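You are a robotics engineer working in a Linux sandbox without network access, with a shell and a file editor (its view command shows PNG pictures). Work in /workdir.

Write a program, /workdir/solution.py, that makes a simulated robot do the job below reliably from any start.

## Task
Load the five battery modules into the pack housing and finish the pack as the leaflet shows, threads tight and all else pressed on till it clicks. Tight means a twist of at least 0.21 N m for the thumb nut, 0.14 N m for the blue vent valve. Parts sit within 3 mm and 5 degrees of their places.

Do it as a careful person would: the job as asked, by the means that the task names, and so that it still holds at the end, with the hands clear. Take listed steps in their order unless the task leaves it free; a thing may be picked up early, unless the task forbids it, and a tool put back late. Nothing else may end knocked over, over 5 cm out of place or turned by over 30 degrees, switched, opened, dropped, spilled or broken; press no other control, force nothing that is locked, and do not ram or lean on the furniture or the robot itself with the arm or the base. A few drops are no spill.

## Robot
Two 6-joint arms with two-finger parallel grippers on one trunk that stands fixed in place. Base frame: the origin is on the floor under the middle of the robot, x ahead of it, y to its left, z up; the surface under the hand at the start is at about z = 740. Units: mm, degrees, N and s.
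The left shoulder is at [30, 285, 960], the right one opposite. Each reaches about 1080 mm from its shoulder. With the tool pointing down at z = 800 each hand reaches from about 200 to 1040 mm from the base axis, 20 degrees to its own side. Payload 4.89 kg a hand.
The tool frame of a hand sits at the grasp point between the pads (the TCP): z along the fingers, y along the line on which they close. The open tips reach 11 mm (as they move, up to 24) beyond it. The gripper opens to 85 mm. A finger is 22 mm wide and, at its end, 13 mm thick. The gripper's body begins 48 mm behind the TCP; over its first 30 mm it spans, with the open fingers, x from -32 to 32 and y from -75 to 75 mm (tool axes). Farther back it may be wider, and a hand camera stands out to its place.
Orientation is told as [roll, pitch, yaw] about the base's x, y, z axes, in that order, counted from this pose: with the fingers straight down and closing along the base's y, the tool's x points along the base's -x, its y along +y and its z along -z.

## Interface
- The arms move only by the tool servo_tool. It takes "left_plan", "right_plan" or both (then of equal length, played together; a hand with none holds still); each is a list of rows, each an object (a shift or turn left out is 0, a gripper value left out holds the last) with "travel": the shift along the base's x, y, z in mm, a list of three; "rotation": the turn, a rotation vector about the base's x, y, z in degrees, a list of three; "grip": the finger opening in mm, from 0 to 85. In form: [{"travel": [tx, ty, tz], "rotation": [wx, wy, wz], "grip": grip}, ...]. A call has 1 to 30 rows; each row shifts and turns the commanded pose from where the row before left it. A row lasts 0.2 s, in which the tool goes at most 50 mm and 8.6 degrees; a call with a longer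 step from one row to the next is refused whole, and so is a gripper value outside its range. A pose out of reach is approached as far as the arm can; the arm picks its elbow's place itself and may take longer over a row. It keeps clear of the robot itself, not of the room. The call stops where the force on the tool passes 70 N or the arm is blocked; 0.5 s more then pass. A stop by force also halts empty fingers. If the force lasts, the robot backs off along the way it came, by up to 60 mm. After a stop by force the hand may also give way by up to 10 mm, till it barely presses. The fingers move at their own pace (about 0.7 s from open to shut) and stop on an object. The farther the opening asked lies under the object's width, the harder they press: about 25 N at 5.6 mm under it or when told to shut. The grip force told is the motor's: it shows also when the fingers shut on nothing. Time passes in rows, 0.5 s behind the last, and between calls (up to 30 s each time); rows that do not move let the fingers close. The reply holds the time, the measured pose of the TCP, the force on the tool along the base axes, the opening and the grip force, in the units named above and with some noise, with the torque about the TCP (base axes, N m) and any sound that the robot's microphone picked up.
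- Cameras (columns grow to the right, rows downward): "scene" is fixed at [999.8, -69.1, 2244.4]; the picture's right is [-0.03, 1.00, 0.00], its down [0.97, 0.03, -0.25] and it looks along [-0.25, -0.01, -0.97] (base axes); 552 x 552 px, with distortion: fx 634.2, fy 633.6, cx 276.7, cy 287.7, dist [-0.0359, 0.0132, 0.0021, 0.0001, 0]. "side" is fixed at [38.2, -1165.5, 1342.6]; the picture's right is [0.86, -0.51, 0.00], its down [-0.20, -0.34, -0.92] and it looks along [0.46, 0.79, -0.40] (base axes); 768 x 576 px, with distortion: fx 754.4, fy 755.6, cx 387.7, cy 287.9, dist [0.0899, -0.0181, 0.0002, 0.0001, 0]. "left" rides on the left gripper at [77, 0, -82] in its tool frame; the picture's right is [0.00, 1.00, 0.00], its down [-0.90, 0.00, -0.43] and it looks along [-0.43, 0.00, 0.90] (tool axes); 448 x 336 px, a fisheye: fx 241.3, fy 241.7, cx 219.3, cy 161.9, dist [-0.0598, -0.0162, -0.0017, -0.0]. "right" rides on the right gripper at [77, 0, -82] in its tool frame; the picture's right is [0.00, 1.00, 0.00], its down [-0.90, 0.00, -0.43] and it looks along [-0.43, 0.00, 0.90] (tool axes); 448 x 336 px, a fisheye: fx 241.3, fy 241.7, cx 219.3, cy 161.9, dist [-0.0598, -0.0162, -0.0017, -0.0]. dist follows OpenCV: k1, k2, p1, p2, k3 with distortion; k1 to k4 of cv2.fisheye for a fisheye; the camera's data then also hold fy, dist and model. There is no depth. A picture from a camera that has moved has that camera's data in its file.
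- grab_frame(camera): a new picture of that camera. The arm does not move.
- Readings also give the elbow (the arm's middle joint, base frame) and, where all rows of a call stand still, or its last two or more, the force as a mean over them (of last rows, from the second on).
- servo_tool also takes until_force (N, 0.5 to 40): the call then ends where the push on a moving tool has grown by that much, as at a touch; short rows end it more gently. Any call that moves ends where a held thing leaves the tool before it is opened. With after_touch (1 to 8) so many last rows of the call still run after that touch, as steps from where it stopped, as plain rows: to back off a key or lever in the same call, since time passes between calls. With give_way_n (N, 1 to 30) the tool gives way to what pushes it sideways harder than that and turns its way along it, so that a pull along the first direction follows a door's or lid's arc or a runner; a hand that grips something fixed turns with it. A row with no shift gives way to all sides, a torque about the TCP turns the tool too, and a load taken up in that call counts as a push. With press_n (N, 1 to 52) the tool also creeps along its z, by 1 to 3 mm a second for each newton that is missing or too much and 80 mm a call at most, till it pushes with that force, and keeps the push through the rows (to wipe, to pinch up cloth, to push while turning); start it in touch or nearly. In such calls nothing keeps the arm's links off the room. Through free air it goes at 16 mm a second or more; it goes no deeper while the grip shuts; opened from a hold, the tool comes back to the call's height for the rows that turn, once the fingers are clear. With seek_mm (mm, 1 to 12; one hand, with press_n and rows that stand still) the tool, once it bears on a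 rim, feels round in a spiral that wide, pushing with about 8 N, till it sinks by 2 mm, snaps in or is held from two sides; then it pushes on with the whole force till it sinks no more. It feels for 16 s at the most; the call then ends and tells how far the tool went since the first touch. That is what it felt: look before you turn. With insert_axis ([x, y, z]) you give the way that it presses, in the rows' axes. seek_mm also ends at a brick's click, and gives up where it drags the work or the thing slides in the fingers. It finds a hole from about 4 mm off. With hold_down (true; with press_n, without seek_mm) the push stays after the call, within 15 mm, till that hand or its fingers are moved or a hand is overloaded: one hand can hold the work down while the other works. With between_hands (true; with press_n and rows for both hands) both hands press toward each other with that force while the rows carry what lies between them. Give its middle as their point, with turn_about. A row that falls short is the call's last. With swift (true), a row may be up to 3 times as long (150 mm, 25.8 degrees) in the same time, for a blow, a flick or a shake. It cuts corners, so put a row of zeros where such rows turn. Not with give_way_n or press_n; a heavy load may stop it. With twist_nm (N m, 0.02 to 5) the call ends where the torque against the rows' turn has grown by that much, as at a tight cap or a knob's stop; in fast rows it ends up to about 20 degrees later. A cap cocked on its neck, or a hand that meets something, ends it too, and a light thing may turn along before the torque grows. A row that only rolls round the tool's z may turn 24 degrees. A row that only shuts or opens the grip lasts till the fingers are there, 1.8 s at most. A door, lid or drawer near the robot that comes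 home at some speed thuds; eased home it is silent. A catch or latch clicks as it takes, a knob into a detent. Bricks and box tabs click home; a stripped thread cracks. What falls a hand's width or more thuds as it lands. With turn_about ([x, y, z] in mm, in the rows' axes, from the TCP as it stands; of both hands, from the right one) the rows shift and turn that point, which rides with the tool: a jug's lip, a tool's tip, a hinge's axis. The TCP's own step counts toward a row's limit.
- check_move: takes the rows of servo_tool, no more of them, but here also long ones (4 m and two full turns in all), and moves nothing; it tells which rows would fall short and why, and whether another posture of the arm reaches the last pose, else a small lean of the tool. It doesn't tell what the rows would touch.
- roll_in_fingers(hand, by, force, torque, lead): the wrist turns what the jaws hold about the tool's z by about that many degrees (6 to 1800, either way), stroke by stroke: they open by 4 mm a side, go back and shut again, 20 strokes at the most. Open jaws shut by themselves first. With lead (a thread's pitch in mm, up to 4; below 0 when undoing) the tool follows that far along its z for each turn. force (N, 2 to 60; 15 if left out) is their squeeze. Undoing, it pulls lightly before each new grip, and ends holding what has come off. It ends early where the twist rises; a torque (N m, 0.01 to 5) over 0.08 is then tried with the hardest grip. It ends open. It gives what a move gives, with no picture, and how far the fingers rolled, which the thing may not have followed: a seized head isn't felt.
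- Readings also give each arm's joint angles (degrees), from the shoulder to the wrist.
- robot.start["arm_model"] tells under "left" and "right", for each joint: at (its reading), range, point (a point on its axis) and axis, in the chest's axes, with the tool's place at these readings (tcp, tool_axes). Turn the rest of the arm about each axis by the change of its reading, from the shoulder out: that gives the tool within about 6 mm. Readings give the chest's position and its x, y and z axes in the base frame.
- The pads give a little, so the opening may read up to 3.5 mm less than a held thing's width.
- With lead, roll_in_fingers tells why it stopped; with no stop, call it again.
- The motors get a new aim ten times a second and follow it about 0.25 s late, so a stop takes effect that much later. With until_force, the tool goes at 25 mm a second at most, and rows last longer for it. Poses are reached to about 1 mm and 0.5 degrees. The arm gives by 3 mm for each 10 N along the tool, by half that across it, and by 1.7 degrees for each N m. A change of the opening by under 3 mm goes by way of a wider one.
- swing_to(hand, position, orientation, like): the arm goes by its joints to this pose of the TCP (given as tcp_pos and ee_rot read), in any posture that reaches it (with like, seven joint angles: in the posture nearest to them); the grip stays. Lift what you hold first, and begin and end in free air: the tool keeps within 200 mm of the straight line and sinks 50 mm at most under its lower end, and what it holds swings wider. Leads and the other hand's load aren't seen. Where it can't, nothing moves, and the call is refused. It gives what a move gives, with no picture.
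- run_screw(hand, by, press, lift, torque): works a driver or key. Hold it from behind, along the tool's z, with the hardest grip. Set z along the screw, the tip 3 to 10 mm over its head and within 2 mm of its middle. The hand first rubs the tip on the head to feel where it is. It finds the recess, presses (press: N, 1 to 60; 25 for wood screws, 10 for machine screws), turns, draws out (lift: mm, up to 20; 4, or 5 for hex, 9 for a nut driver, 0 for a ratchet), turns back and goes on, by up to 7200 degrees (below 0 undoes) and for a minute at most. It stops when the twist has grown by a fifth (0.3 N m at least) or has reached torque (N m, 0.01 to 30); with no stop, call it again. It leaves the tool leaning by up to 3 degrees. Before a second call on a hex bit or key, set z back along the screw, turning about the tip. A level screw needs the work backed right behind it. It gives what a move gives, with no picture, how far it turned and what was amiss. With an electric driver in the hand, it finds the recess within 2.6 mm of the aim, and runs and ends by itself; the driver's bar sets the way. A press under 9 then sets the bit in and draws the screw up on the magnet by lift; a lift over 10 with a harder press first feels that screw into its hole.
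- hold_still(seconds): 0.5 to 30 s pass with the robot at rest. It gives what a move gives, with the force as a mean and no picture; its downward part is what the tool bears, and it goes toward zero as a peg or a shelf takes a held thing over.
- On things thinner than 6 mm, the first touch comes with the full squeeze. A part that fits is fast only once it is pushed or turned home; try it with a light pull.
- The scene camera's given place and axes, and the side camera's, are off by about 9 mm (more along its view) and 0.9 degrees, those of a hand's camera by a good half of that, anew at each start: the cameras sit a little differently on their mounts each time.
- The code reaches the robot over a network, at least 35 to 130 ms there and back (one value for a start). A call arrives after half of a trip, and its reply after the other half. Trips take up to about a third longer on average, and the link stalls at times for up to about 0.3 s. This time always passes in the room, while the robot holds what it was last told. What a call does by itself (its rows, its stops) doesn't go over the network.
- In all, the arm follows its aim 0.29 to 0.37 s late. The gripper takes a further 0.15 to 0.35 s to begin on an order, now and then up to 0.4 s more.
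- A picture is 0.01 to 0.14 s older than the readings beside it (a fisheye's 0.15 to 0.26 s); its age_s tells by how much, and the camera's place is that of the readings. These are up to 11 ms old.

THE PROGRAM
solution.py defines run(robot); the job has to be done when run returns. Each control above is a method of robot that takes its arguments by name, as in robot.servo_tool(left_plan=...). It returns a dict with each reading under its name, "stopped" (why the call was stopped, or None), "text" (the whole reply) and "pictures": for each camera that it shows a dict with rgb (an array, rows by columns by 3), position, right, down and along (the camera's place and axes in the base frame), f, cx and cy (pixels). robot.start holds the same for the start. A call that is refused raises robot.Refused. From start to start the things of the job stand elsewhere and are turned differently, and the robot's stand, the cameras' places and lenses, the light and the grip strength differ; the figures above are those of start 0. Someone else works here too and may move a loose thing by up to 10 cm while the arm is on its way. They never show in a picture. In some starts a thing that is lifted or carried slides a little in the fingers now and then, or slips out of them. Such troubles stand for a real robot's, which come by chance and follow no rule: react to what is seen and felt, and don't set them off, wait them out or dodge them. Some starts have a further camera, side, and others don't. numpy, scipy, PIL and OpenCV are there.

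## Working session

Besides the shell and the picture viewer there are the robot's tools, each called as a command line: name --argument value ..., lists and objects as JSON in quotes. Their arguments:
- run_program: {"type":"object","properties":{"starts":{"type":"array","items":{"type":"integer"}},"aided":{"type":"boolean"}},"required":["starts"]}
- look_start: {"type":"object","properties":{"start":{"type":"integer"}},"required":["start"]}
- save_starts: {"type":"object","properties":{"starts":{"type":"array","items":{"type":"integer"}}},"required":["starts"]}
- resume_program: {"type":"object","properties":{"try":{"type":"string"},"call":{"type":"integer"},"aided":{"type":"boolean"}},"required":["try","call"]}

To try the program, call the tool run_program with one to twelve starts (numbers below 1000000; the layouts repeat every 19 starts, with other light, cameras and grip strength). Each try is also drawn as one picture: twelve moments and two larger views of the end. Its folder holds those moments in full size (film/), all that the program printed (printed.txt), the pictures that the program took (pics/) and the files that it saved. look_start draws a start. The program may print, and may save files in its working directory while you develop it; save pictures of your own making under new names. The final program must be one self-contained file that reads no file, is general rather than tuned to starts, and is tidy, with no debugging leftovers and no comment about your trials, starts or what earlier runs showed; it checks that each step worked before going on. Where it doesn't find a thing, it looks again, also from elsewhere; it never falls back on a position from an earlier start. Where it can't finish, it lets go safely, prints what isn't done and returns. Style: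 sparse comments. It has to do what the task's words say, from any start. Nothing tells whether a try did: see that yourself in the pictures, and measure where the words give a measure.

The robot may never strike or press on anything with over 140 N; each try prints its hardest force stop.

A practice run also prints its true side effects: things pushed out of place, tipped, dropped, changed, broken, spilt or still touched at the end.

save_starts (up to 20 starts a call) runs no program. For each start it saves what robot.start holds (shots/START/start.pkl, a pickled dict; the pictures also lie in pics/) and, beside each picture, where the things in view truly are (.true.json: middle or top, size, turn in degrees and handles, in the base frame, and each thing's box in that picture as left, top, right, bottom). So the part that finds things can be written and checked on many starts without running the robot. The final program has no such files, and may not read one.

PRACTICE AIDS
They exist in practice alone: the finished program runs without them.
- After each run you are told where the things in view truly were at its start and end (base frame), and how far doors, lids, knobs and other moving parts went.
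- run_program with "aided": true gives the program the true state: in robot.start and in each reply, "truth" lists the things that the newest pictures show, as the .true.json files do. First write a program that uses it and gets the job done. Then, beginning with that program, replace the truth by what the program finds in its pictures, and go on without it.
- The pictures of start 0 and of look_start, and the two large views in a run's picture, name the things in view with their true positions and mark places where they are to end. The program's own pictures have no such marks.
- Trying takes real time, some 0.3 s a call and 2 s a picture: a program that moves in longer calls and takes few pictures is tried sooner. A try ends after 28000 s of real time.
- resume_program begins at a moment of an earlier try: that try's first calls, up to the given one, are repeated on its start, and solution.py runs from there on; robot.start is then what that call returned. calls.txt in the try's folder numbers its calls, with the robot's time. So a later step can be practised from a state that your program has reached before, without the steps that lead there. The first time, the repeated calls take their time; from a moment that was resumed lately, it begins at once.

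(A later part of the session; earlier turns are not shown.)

View /workdir/pics/m0.png

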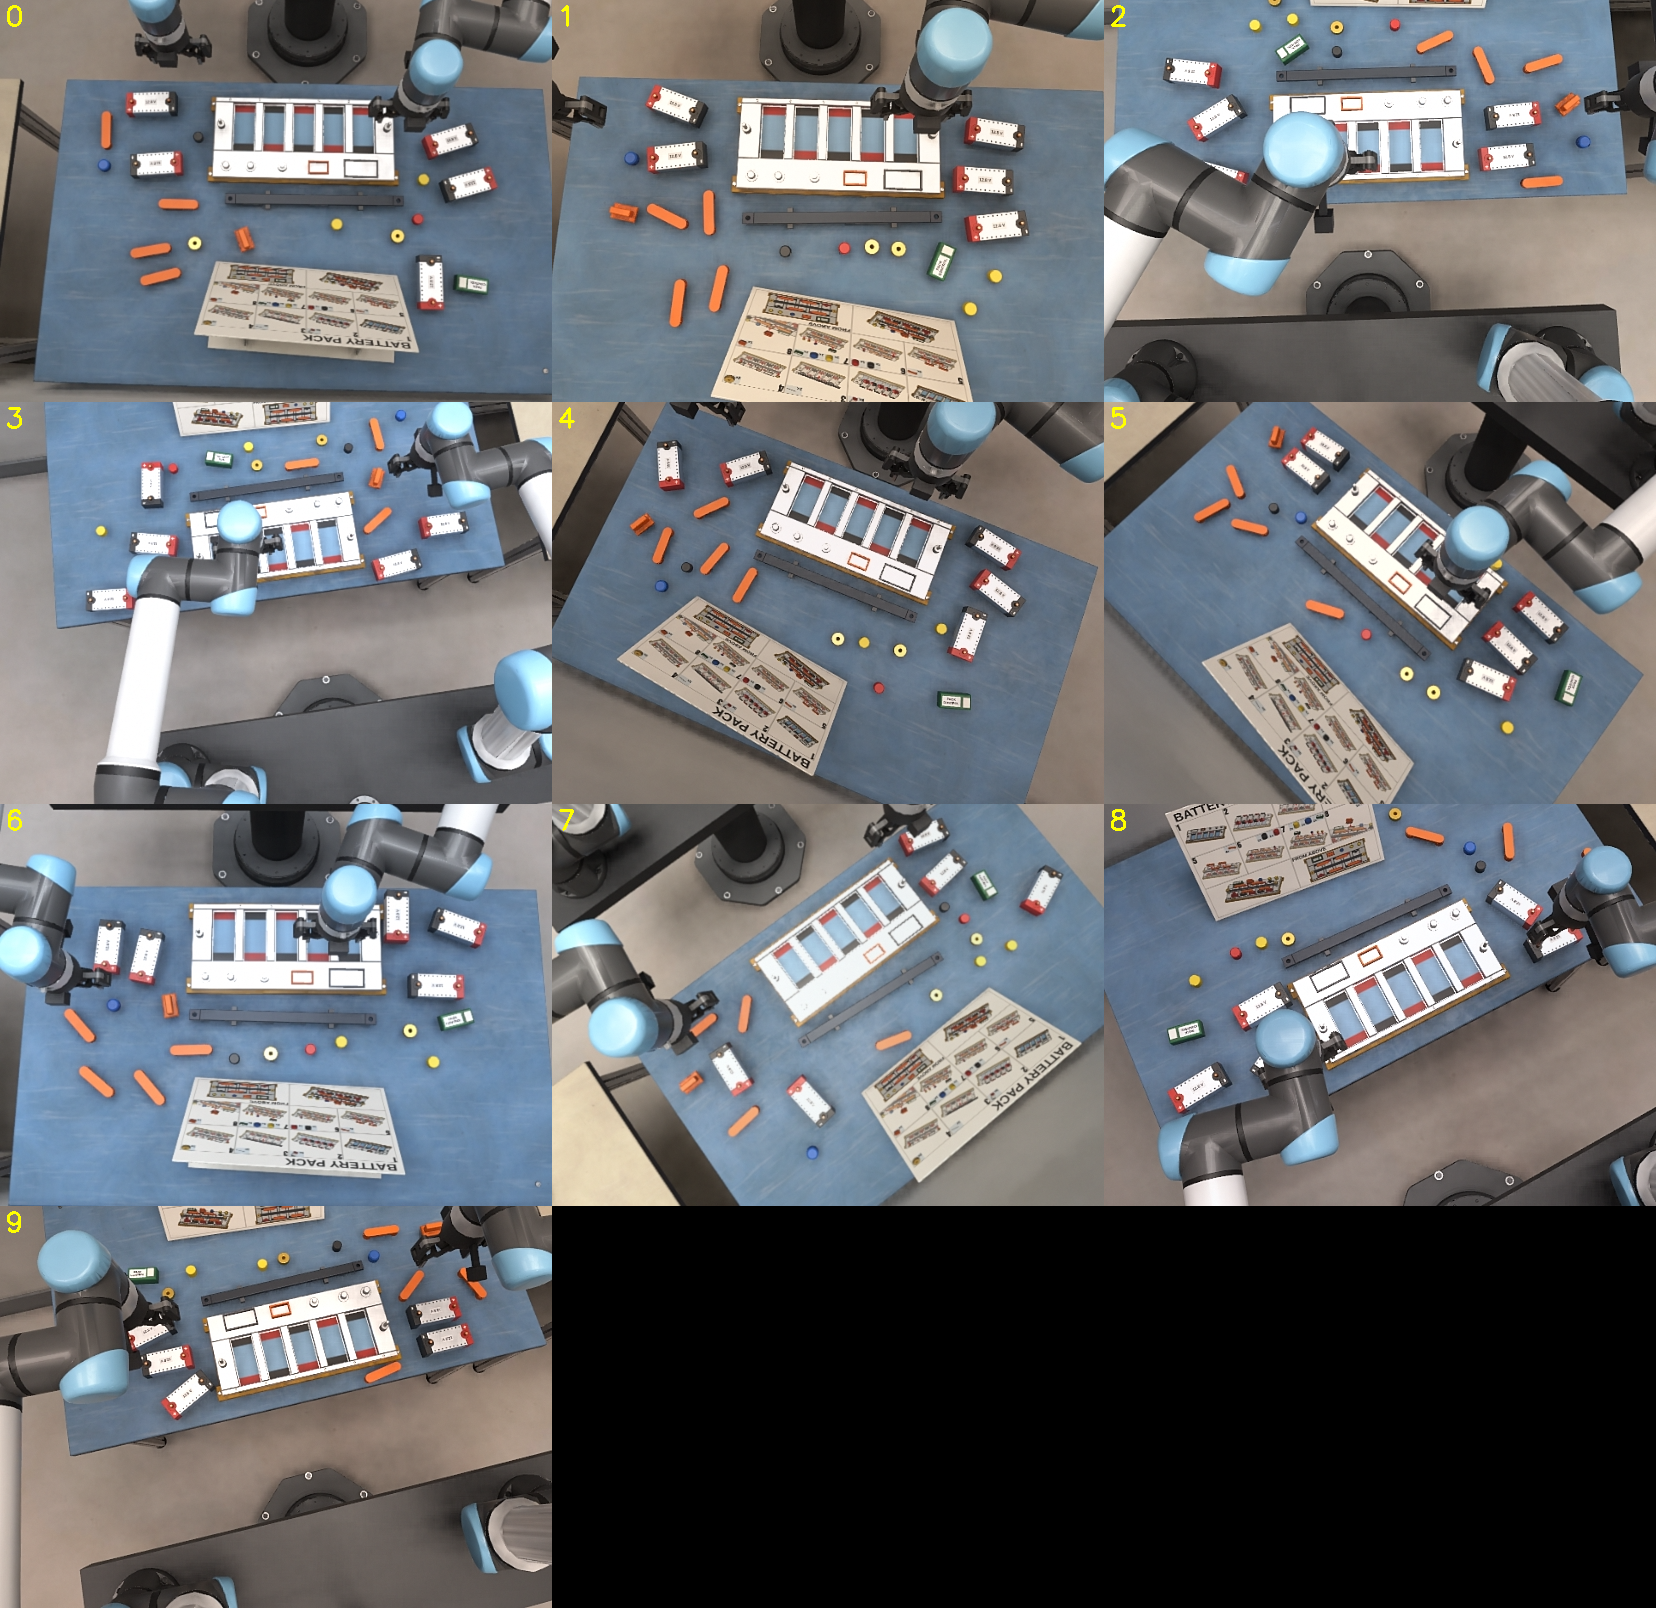

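View /workdir/pics/m1.png

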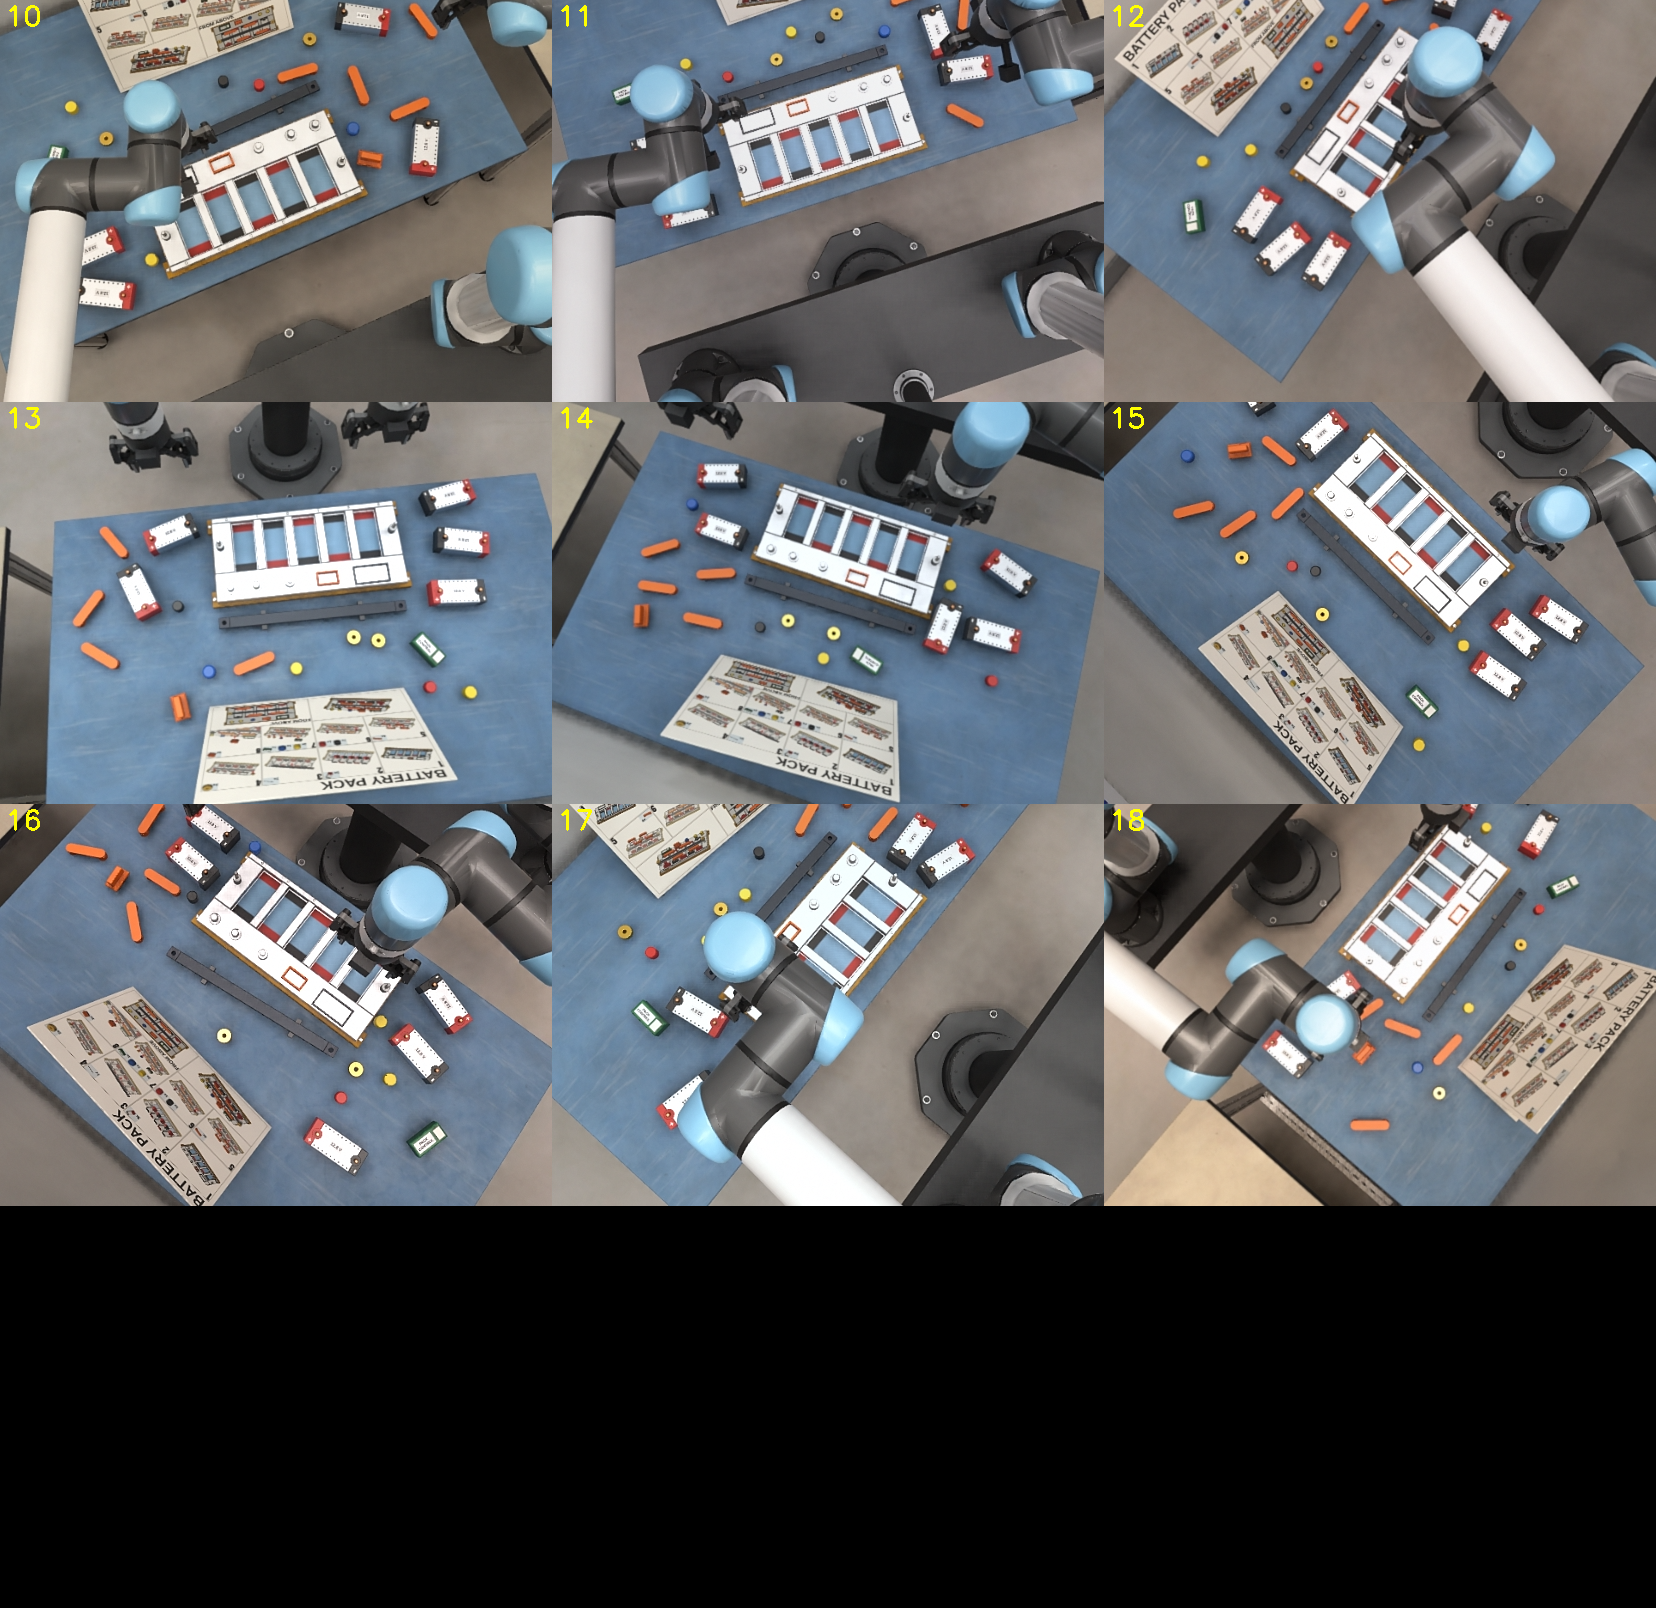

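```bash
mkdir -p /workdir/dev && cd /workdir/dev && cat > cam.py <<'E'
import json, numpy as np, cv2
class Cam:
    def __init__(s,d):
        s.p=np.array(d['position'],float)
        R=np.array([d['right'],d['down'],d['along']],float).T
        u,_,v=np.linalg.svd(R); s.R=u@v
        s.fx=d['f']; s.fy=d.get('fy',d['f']); s.cx=d['cx']; s.cy=d['cy']
        s.dist=np.array(d.get('dist',[0]*5),float); s.fish=d.get('model')=='fisheye'
        s.K=np.array([[s.fx,0,s.cx],[0,s.fy,s.cy],[0,0,1]])
    def proj(s,P):
        P=np.asarray(P,float); q=(P-s.p)@s.R
        if s.fish:
            r=np.hypot(q[...,0],q[...,1]); th=np.arctan2(r,q[...,2]); t2=th*th; k=s.dist
            d=th*(1+t2*(k[0]+t2*(k[1]+t2*(k[2]+t2*k[3]))))/np.maximum(r,1e-9)
            x,y=q[...,0]*d,q[...,1]*d
        else:
            x,y=q[...,0]/q[...,2],q[...,1]/q[...,2]; r2=x*x+y*y; k1,k2,p1,p2,k3=s.dist
            g=1+r2*(k1+r2*(k2+r2*k3))
            x,y=x*g+2*p1*x*y+p2*(r2+2*x*x),y*g+p1*(r2+2*y*y)+2*p2*x*y
        return np.stack([s.fx*x+s.cx,s.fy*y+s.cy],-1)
    def ray(s,uv):
        uv=np.asarray(uv,float).reshape(-1,1,2)
        n=cv2.fisheye.undistortPoints(uv,s.K,s.dist[:4]) if s.fish else cv2.undistortPoints(uv,s.K,s.dist)
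        n=n.reshape(-1,2); d=np.c_[n,np.ones(len(n))]@s.R.T
        return d/np.linalg.norm(d,axis=1,keepdims=True)
    def hit(s,uv,z):
        d=s.ray(uv); return s.p+d*((z-s.p[2])/d[:,2])[:,None]
def load(path):
    c=Cam(json.load(open(path+'.json'))); c.img=cv2.imread(path+'.png'); return c
def tri(cs,uvs):
    A=np.zeros((3,3)); b=np.zeros(3)
    for c,uv in zip(cs,uvs):
        d=c.ray(uv)[0]; M=np.eye(3)-np.outer(d,d); A+=M; b+=M@c.p
    return np.linalg.solve(A,b)
E
python3 - <<'E'
from cam import *
a=load('../shots/0/pics/000_scene'); b=load('../shots/0/pics/000_side')
for u,v in [((396.7,425.7),(427.3,245.7)),((216.7,411.7),(542.7,315)),((418.3,501.7),(486.7,124)),((195,484.3),(622.7,164))]:
    print(tri([a,b],[u,v]).round(0))
for u in [(556,142),(548,380),(1095,390),(573,222),(1072,235),(588,346),(661,346),(757,350),(865,352),(993,356),(643,235),(1000,240),(223,346),(645,567),(1323,703)]:
    print(u,a.hit((u[0]/3+30,u[1]/3+200),770).round(0))
import glob
for c in ['scene','left','right','side']:
    print(c,[t['name'] for t in json.load(open(f'../shots/3/pics/000_{c}.true.json'))['things']])
E
```

```text
[944. 206. 742.]
[ 924. -214.  741.]
[1091.  196. 1006.]
[1073. -223. 1006.]
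(556, 142) [[ 529. -232.  770.]]
(548, 380) [[ 726. -228.  770.]]
(1095, 390) [[721. 202. 770.]]
(573, 222) [[ 596. -215.  770.]]
(1072, 235) [[595. 186. 770.]]
(588, 346) [[ 697. -198.  770.]]
(661, 346) [[ 696. -140.  770.]]
(757, 350) [[697. -64. 770.]]
(865, 352) [[696.  21. 770.]]
(993, 356) [[696. 122. 770.]]
(643, 235) [[ 605. -158.  770.]]
(1000, 240) [[601. 128. 770.]]
(223, 346) [[ 706. -488.  770.]]
(645, 567) [[ 869. -146.  770.]]
(1323, 703) [[957. 372. 770.]]
scene ['small battery module', 'small battery module', 'small battery module', 'small battery module', 'small battery module', 'black clamp bar', 'thumb nut', 'thumb nut', 'orange busbar link', 'orange busbar link', 'orange busbar link', 'orange busbar link', 'red pole cover', 'black pole cover', 'yellow coolant cap', 'yellow coolant cap']
left ['small battery module', 'small battery module', 'small battery module', 'small battery module', 'small battery module', 'black clamp bar', 'thumb nut', 'thumb nut', 'orange busbar link', 'orange busbar link', 'orange busbar link', 'orange busbar link', 'red pole cover', 'black pole cover', 'yellow coolant cap', 'yellow coolant cap']
right ['small battery module', 'small battery module', 'small battery module', 'small battery module', 'small battery module', 'black clamp bar', 'thumb nut', 'thumb nut', 'orange busbar link', 'orange busbar link', 'orange busbar link', 'orange busbar link', 'red pole cover', 'black pole cover', 'yellow coolant cap', 'yellow coolant cap']
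side ['small battery module', 'small battery module', 'small battery module', 'small battery module', 'small battery module', 'black clamp bar', 'thumb nut', 'thumb nut', 'orange busbar link', 'orange busbar link', 'orange busbar link', 'orange busbar link', 'red pole cover', 'black pole cover', 'yellow coolant cap', 'yellow coolant cap']
```

```bash
cd /workdir && cat > dev/base0.py <<'E'
import numpy as np, cv2, pickle, time
from scipy.spatial.transform import Rotation as Rot
R0=np.diag([-1.,1,-1])
def rot(r,p,y): return Rot.from_euler('xyz',[r,p,y],degrees=True).as_matrix()
class B:
    def __init__(s,robot):
        s.r=robot; s.last=robot.start; s.n=0
    def pos(s,h): return np.array(s.last[h+'_tcp_pos'],float)
    def ori(s,h): return rot(*s.last[h+'_ee_rot'])
    def call(s,name,show=False,**k):
        o=getattr(s.r,name)(**k)
        if 'left_tcp_pos' in o: s.last=o
        if show: print('>>',name,{a:b for a,b in k.items() if 'plan' not in a}); print(o['text']); print([x for x in o if x not in ('text',)], list(o.get('pictures',{})))
        return o
    def move(s,h,p,R=None,grip=None,step=45,show=False,**k):
        d=np.array(p,float)-s.pos(h)
        w=np.zeros(3) if R is None else Rot.from_matrix(R@s.ori(h).T).as_rotvec(degrees=True)
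        n=int(max(1,np.ceil(np.linalg.norm(d)/step),np.ceil(np.linalg.norm(w)/8.3)))
        row={'travel':(d/n).tolist(),'rotation':(w/n).tolist()}
        if grip is not None: row['grip']=grip
        while n>0:
            o=s.call('servo_tool',show=show,**{h+'_plan':[row]*min(n,30)},**k); n-=30
            if o['stopped']: print('STOP',o['stopped']); break
        return o
    def shot(s,cam,name):
        o=s.r.grab_frame(camera=cam)
        p=dict(o['pictures'][cam]); 
        for h in ('left','right'):
            for k in ('_tcp_pos','_ee_rot','_grip_width'): p[h+k]=o.get(h+k,s.last[h+k])
        pickle.dump(p,open(f'{name}.pkl','wb'))
        return o
E
cat dev/base0.py > solution.py; cat >> solution.py <<'E'
def run(robot):
    b=B(robot)
    import os; print(os.getcwd(), os.path.exists('/workdir/dev'))
    t=time.time()
    b.move('right',[450,-450,1050],show=True); print(time.time()-t)
    R=rot(0,-35.3,-2.7)
    off=R@R0@np.array([77,0,-82.])
    n=np.array([-0.873,0.04,0.488])
    bl=np.array([944,206,742.]); br=np.array([924,-214,741.]); tl=np.array([1091,196,1006.])
    b.move('left',[700,150,1050],R,show=True)
    k=0
    for v,us in ((0.72,(0.125,0.375,0.625,0.875)),(0.45,(0.875,0.625,0.375,0.125)),(0.2,(0.25,0.75))):
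        for u in us:
            c=bl+u*(br-bl)+v*(tl-bl)+n*150
            b.move('left',c-off,R)
            t=time.time(); o=b.shot('left',f'leaf{k}'); k+=1
            print(time.time()-t, b.pos('left'), c-off, b.last['left_ee_rot'])
    print(o['text'], list(o))
    b.move('left',[750,0,950],R)
    b.move('left',[640,0,950],rot(0,0,0))
    b.shot('left','h0')
    for i,y in enumerate((160,60,-60,-180)):
        b.move('left',[620,y,850],rot(0,0,0)); b.shot('left',f'h1_{i}')
    for i,y in enumerate((-170,-60,20,120)):
        b.move('left',[700,y,830],rot(0,0,0)); b.shot('left',f'h2_{i}')
    b.move('left',[600,400,1000])
    b.shot('scene','scene')
E
```

```text
(no output)
```

run_program --starts '[0]'

```text
start 0: the program ran to its end; ended at 34 s after 43 calls; force stops 0; side effects: none; picture: runs/002_start0/film.png
truly, at the start (base frame, mm): small battery module middle [608.0, 323.0, 766.0], turned 19.0 degrees; small battery module middle [941.0, 261.0, 766.0], turned 90.0 degrees; small battery module middle [714.0, 360.0, 766.0], turned -163.0 degrees; small battery module middle [529.0, -403.0, 766.0], turned 3.0 degrees; small battery module middle [681.0, -380.0, 766.0], turned -175.0 degrees; black clamp bar middle [757.0, -3.0, 757.0], turned -89.0 degrees; thumb nut middle [837.0, 191.0, 749.0], turned 87.0 degrees; thumb nut middle [864.0, -280.0, 749.0], turned 38.0 degrees; orange busbar link middle [595.0, -512.0, 750.0], turned 4.0 degrees; orange busbar link middle [774.0, -323.0, 750.0], turned 90.0 degrees; orange busbar link middle [942.0, -354.0, 750.0], turned 105.0 degrees; orange busbar link middle [883.0, -381.0, 750.0], turned 101.0 degrees; red pole cover middle [797.0, 241.0, 751.0], turned 113.0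 degrees; black pole cover middle [608.0, -286.0, 751.0], turned -19.0 degrees; yellow coolant cap middle [702.0, 257.0, 751.0], turned 168.0 degrees; yellow coolant cap middle [813.0, 50.0, 751.0], turned 19.0 degrees
truly, at the end (base frame, mm): small battery module middle [608.0, 323.0, 766.0], turned 19.0 degrees; small battery module middle [941.0, 261.0, 766.0], turned 90.0 degrees; small battery module middle [714.0, 360.0, 766.0], turned -163.0 degrees; small battery module middle [529.0, -403.0, 766.0], turned 3.0 degrees; small battery module middle [681.0, -380.0, 766.0], turned -175.0 degrees; black clamp bar middle [757.0, -3.0, 757.0], turned -89.0 degrees; thumb nut middle [837.0, 191.0, 749.0], turned 87.0 degrees; thumb nut middle [864.0, -280.0, 749.0], turned 38.0 degrees; orange busbar link middle [595.0, -512.0, 750.0], turned 4.0 degrees; orange busbar link middle [774.0, -323.0, 750.0], turned 90.0 degrees; orange busbar link middle [942.0, -354.0, 750.0], turned 105.0 degrees; orange busbar link middle [883.0, -381.0, 750.0], turned 101.0 degrees; red pole cover middle [797.0, 241.0, 751.0], turned 113.0 degrees; black pole cover middle [608.0, -286.0, 751.0], turned -19.0 degrees; yellow coolant cap middle [702.0, 257.0, 751.0], turned 168.0 degrees; yellow coolant cap middle [813.0, 50.0, 751.0], turned 19.0 degrees
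ngles', 'left_elbow', 'right_tcp_pos', 'right_ee_rot', 'right_force', 'right_moment', 'right_grip_width', 'right_grasp_force', 'right_joint angles', 'right_elbow', "right joints allow a turn about the tool's z of", 'chest position', 'chest axes', 'pictures'] []
1.1465084552764893
>> servo_tool {}
t: 3.2
left_tcp_pos: [699.3, 151.4, 1049.2]
left_ee_rot: [0.0, -35.2, -2.5]
left_force: [-0.4, 0.5, -0.3]
left_moment: [-0.02, -0.01, -0.02]
left_grip_width: 85.1
left_grasp_force: 0.1
left_joint angles: [14.0, 16.0, 0.0, 101.1, 151.8, 96.6, 9.4]
left_elbow: [171.0, 385.4, 1367.6]
right_tcp_pos: [450.2, -449.4, 1049.6]
right_ee_rot: [0.0, 0.0, 0.0]
right_force: [-0.1, 0.0, -0.3]
right_moment: [0.04, 0.01, -0.01]
right_grip_width: 85.2
right_grasp_force: 0.1
right_joint angles: [-24.3, -15.9, 0.0, 117.3, 101.3, 90.0, -24.3]
right_elbow: [-45.1, -367.8, 1367.8]
left joints allow a turn about the tool's z of: [180.0, -160.0]
chest position: [-0.1, 0.0, 960.1]
chest axes: [[1.0, 0.0, 0.0001], [0.0, 1.0, 0.0], [-0.0001, 0.0, 1.0]]
['stopped', 't', 'left_tcp_pos', 'left_ee_rot', 'left_force', 'left_moment', 'left_grip_width', 'left_grasp_force', 'left_joint angles', 'left_elbow', 'right_tcp_pos', 'right_ee_rot', 'right_force', 'right_moment', 'right_grip_width', 'right_grasp_force', 'right_joint angles', 'right_elbow', "left joints allow a turn about the tool's z of", 'chest position', 'chest axes', 'pictures'] []
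1.243271827697754 [1027.   146.4  985.6] [1026.49455397  147.10760104  982.72675469] [0.1, -35.1, -2.6]
0.8347415924072266 [1019.4   54.2  982.3] [1021.49455397   42.10760104  982.47675469] [0.0, -35.8, -3.1]
0.8014800548553467 [1017.8   49.7  982.3] [1016.49455397  -62.89239896  982.22675469] [-0.1, -35.9, -3.1]
0.8476371765136719 [1016.6   45.   981.3] [1011.49455397 -167.89239896  981.97675469] [-0.2, -36.1, -3.1]
0.816258430480957 [1011.1   28.4  974.7] [ 971.80455397 -165.19239896  910.69675469] [-0.3, -36.3, -3.0]
1.0834527015686035 [980.3 -43.9 922. ] [976.80455397 -60.19239896 910.94675469] [-0.4, -35.7, -2.4]
0.8380858898162842 [981.2  45.5 911.6] [981.80455397  44.80760104 911.19675469] [-0.2, -35.3, -2.9]
0.9358706474304199 [987.3 150.3 910.1] [986.80455397 149.80760104 911.44675469] [0.2, -35.4, -2.7]
0.9433345794677734 [948.2  96.7 844.3] [947.55455397  99.80760104 845.32175469] [0.3, -35.5, -2.6]
1.170914888381958 [ 938.1 -105.5  845.8] [ 937.55455397 -110.19239896  844.82175469] [-0.2, -35.0, -2.6]
taken ['stopped', 'text', 'taken', 'pictures']
```

```bash
cd /workdir; ls -R runs | head -80; head -30 runs/002_start0/printed.txt; tail -5 runs/002_start0/printed.txt; cat runs/002_start0/calls.txt | head -20 | cut -c1-250
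```

```text
runs:
002_start0

runs/002_start0:
calls.txt
film
film.png
h0.pkl
h1_0.pkl
h1_1.pkl
h1_2.pkl
h1_3.pkl
h2_0.pkl
h2_1.pkl
h2_2.pkl
h2_3.pkl
leaf0.pkl
leaf1.pkl
leaf2.pkl
leaf3.pkl
leaf4.pkl
leaf5.pkl
leaf6.pkl
leaf7.pkl
leaf8.pkl
leaf9.pkl
pics
printed.txt
scene.pkl
solution.py

runs/002_start0/film:
00_0s.png
01_5s.png
02_5s.png
03_11s.png
04_17s.png
05_23s.png
06_23s.png
07_28s.png
08_34s.png
09_34s.png
10_34s.png
11_34s.png

runs/002_start0/pics:
000_left.json
000_left.png
000_right.json
000_right.png
000_scene.json
000_scene.png
000_side.json
000_side.png
005_left.json
005_left.png
007_left.json
007_left.png
009_left.json
009_left.png
011_left.json
011_left.png
013_left.json
013_left.png
016_left.json
016_left.png
018_left.json
018_left.png
020_left.json
020_left.png
022_left.json
022_left.png
025_left.json
025_left.png
028_left.json
028_left.png
031_left.json
031_left.png
033_left.json
033_left.png
/workdir/runs/002_start0 True
>> servo_tool {}
t: 1.5
left_tcp_pos: [637.8, 155.3, 1053.3]
left_ee_rot: [0.0, 0.0, 0.0]
left_force: [0.3, -0.7, 0.2]
left_moment: [-0.02, 0.01, 0.0]
left_grip_width: 85.1
left_grasp_force: 0.1
left_joint angles: [12.4, 18.5, 0.0, 81.5, 100.0, 90.0, 12.4]
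left_elbow: [190.9, 383.6, 1363.9]
right_tcp_pos: [450.0, -449.7, 1049.5]
right_ee_rot: [0.3, -0.2, 0.0]
right_force: [-0.4, 1.1, 0.6]
right_moment: [-0.02, 0.02, 0.01]
right_grip_width: 85.2
right_grasp_force: 0.0
right_joint angles: [-24.6, -16.1, 0.0, 117.4, 101.3, 89.7, -24.6]
right_elbow: [-47.6, -363.4, 1368.2]
right joints allow a turn about the tool's z of: [200.0, -150.0]
chest position: [-0.0, 0.0, 960.1]
chest axes: [[1.0, -0.0001, 0.0], [0.0001, 1.0, 0.0], [0.0, 0.0, 1.0]]
['stopped', 't', 'left_tcp_pos', 'left_ee_rot', 'left_force', 'left_moment', 'left_grip_width', 'left_grasp_force', 'left_joint angles', 'left_elbow', 'right_tcp_pos', 'right_ee_rot', 'right_force', 'right_moment', 'right_grip_width', 'right_grasp_force', 'right_joint angles', 'right_elbow', "right joints allow a turn about the tool's z of", 'chest position', 'chest axes', 'pictures'] []
1.1465084552764893
>> servo_tool {}
t: 3.2
left_tcp_pos: [699.3, 151.4, 1049.2]
left_ee_rot: [0.0, -35.2, -2.5]
left_force: [-0.4, 0.5, -0.3]
left_moment: [-0.02, -0.01, -0.02]
0.8380858898162842 [981.2  45.5 911.6] [981.80455397  44.80760104 911.19675469] [-0.2, -35.3, -2.9]
0.9358706474304199 [987.3 150.3 910.1] [986.80455397 149.80760104 911.44675469] [0.2, -35.4, -2.7]
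0.9433345794677734 [948.2  96.7 844.3] [947.55455397  99.80760104 845.32175469] [0.3, -35.5, -2.6]
1.170914888381958 [ 938.1 -105.5  845.8] [ 937.55455397 -110.19239896  844.82175469] [-0.2, -35.0, -2.6]
taken ['stopped', 'text', 'taken', 'pictures']
1 1.5 s servo_tool
2 3.2 s servo_tool
3 5.5 s servo_tool
4 5.5 s grab_frame
5 7.0 s servo_tool
6 7.0 s grab_frame
7 7.9 s servo_tool
8 7.9 s grab_frame
9 8.8 s servo_tool
10 8.9 s grab_frame
11 9.8 s servo_tool
12 9.8 s grab_frame
13 11.3 s servo_tool
14 11.3 s grab_frame
15 12.5 s servo_tool
16 12.6 s grab_frame
17 13.9 s servo_tool
18 13.9 s grab_frame
19 15.2 s servo_tool
20 15.3 s grab_frame
```

```bash
cd /workdir/dev; cat >> cam.py <<'E'
import pickle
def loadp(path):
    d=pickle.load(open(path,'rb')); c=Cam(d); c.img=d['rgb'][...,::-1].copy(); c.d=d; return c
def rect(c,o,u,v,w,h,s):
    X,Y=np.meshgrid(np.arange(int(w*s))/s,np.arange(int(h*s))/s)
    P=np.asarray(o,float)+X[...,None]*np.asarray(u,float)+Y[...,None]*np.asarray(v,float)
    m=c.proj(P).astype(np.float32)
    return cv2.remap(c.img,m[...,0],m[...,1],cv2.INTER_CUBIC)
E
python3 - <<'E'
from cam import *
cs=[loadp(f'../runs/002_start0/leaf{k}.pkl') for k in range(10)]
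up=lambda c:cv2.resize(c.img,None,fx=2,fy=2,interpolation=cv2.INTER_CUBIC)
cv2.imwrite('../pics/a.png',np.vstack([np.hstack([up(cs[0]),up(cs[1])]),np.hstack([up(cs[4]),up(cs[5])])]))
cv2.imwrite('../pics/b.png',np.vstack([np.hstack([up(cs[7]),up(cs[6])]),np.hstack([up(cs[8]),up(cs[9])])]))
E
```

```text
(no output)
```

View /workdir/pics/a.png

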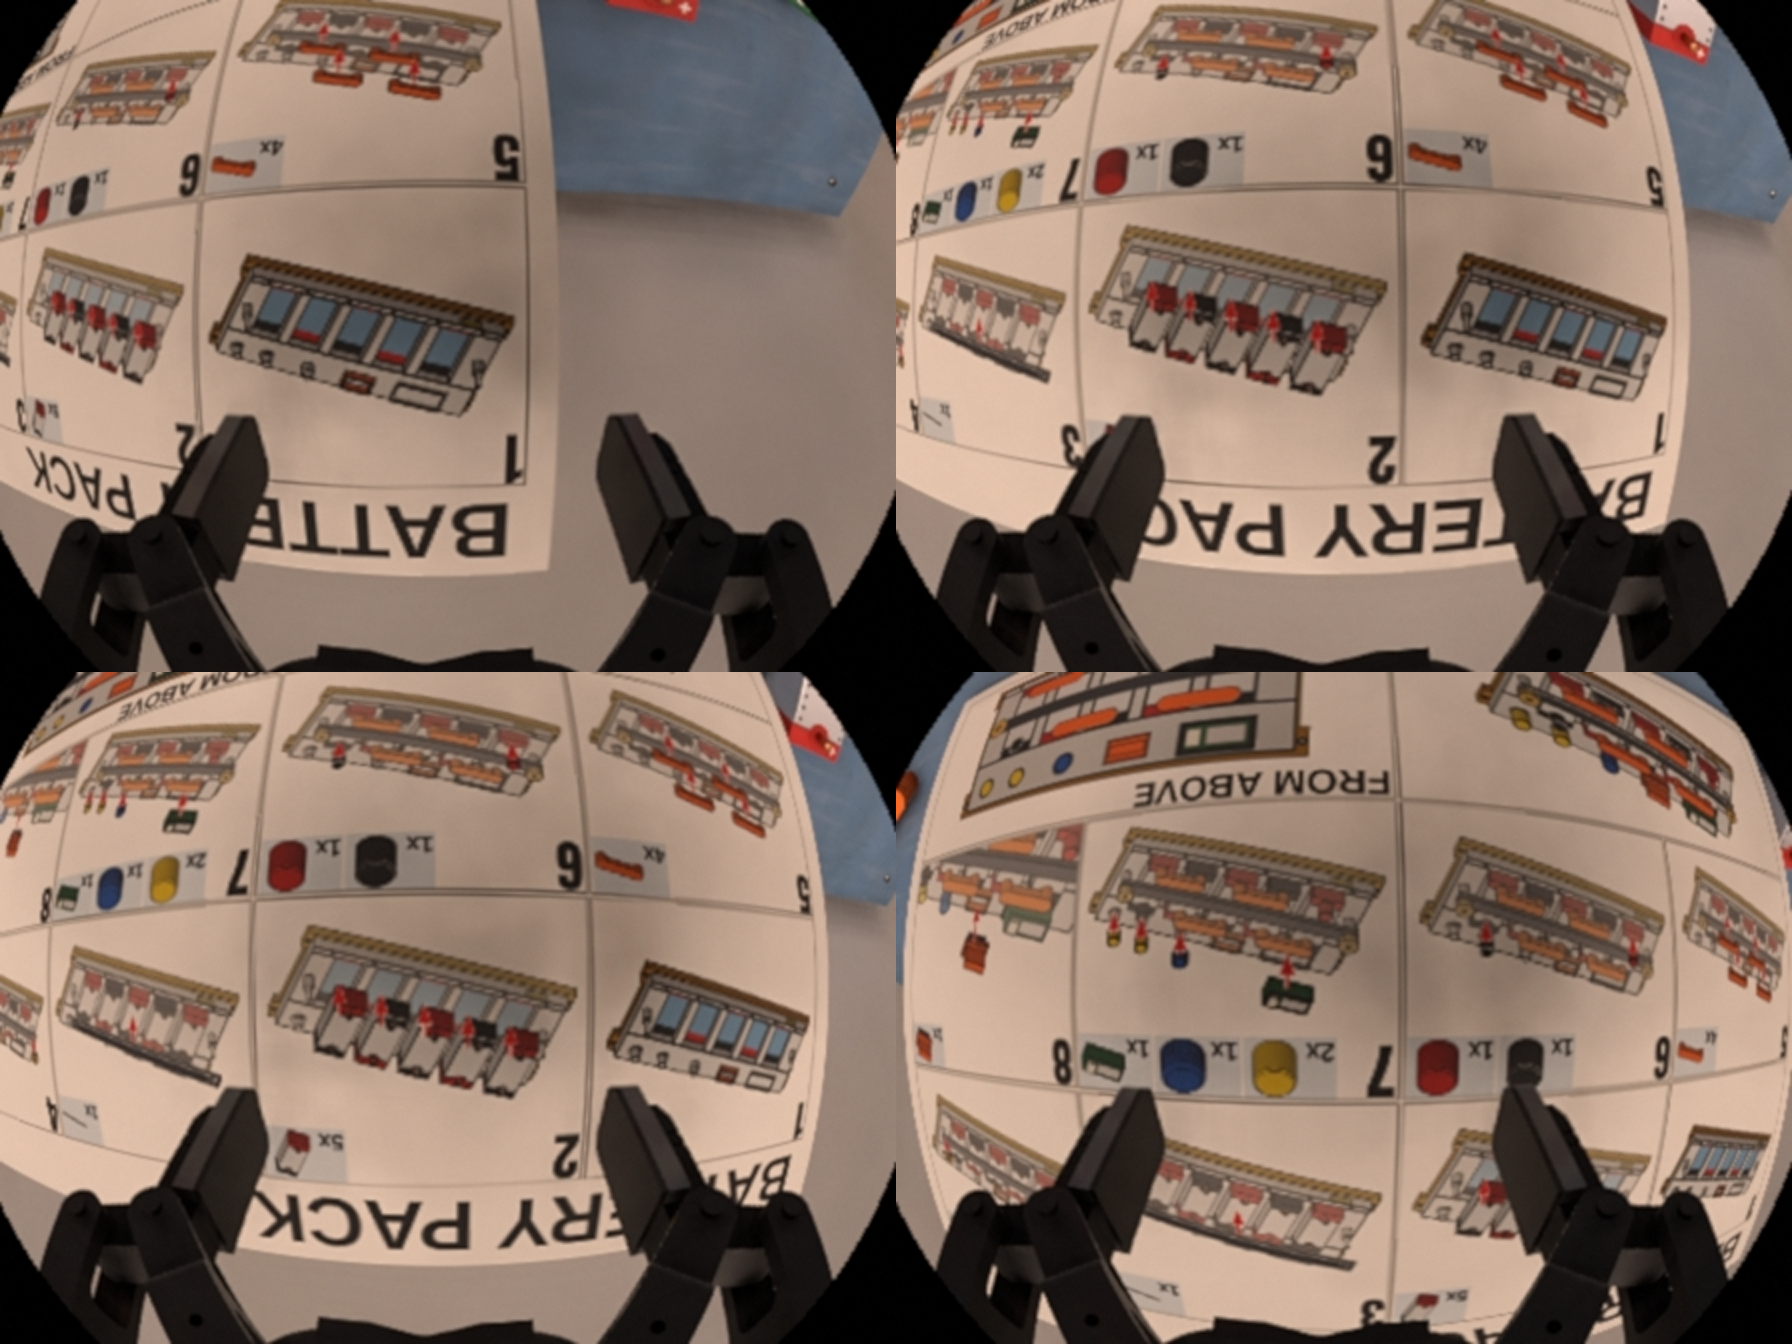

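View /workdir/pics/b.png

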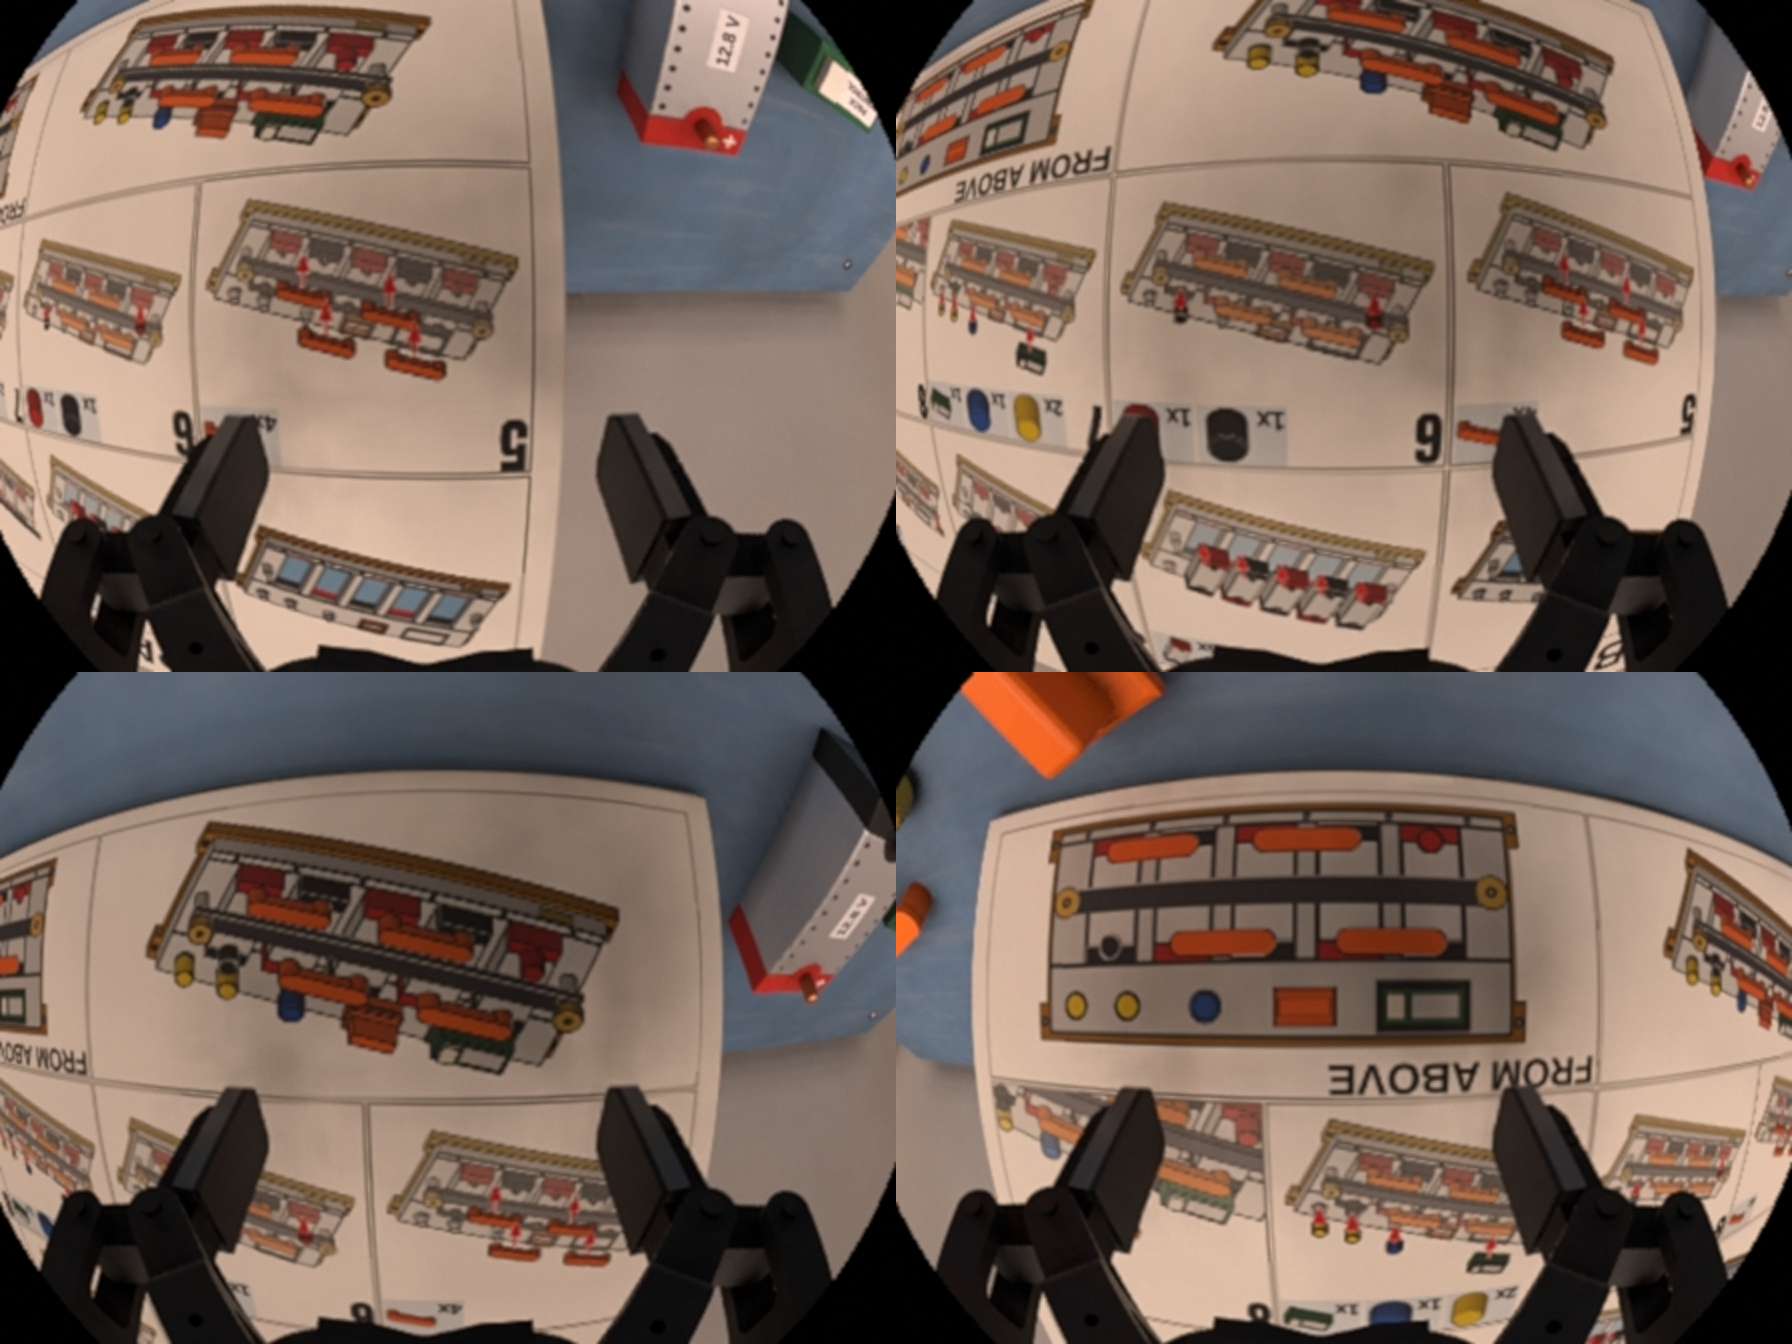

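```bash
cd /workdir/dev; python3 - <<'E'
from cam import *
L=lambda n:loadp(f'../runs/002_start0/{n}.pkl')
up=lambda c:cv2.resize(c.img,None,fx=2,fy=2,interpolation=cv2.INTER_CUBIC)
cv2.imwrite('../pics/a.png',np.vstack([np.hstack([up(L('h0')),up(L('h1_0'))]),np.hstack([up(L('h1_3')),up(L('h2_0'))])]))
c=L('leaf9')
bl=np.array([944,206,742.]); br=np.array([924,-214,741.]); tl=np.array([1091,196,1006.])
u=(br-bl)/np.linalg.norm(br-bl); v=(bl-tl)/np.linalg.norm(bl-tl)
a=rect(c,bl+u*225-v*115,u,v,195,110,4.6)
b=rect(L('leaf8'),bl+u*15-v*115,u,v,195,110,4.6)
cv2.imwrite('../pics/b.png',np.vstack([np.hstack([b,a]),cv2.resize(np.hstack([up(L('h2_1')),up(L('h2_3'))]),(a.shape[1]*2,672))]))
E
```

```text
(no output)
```

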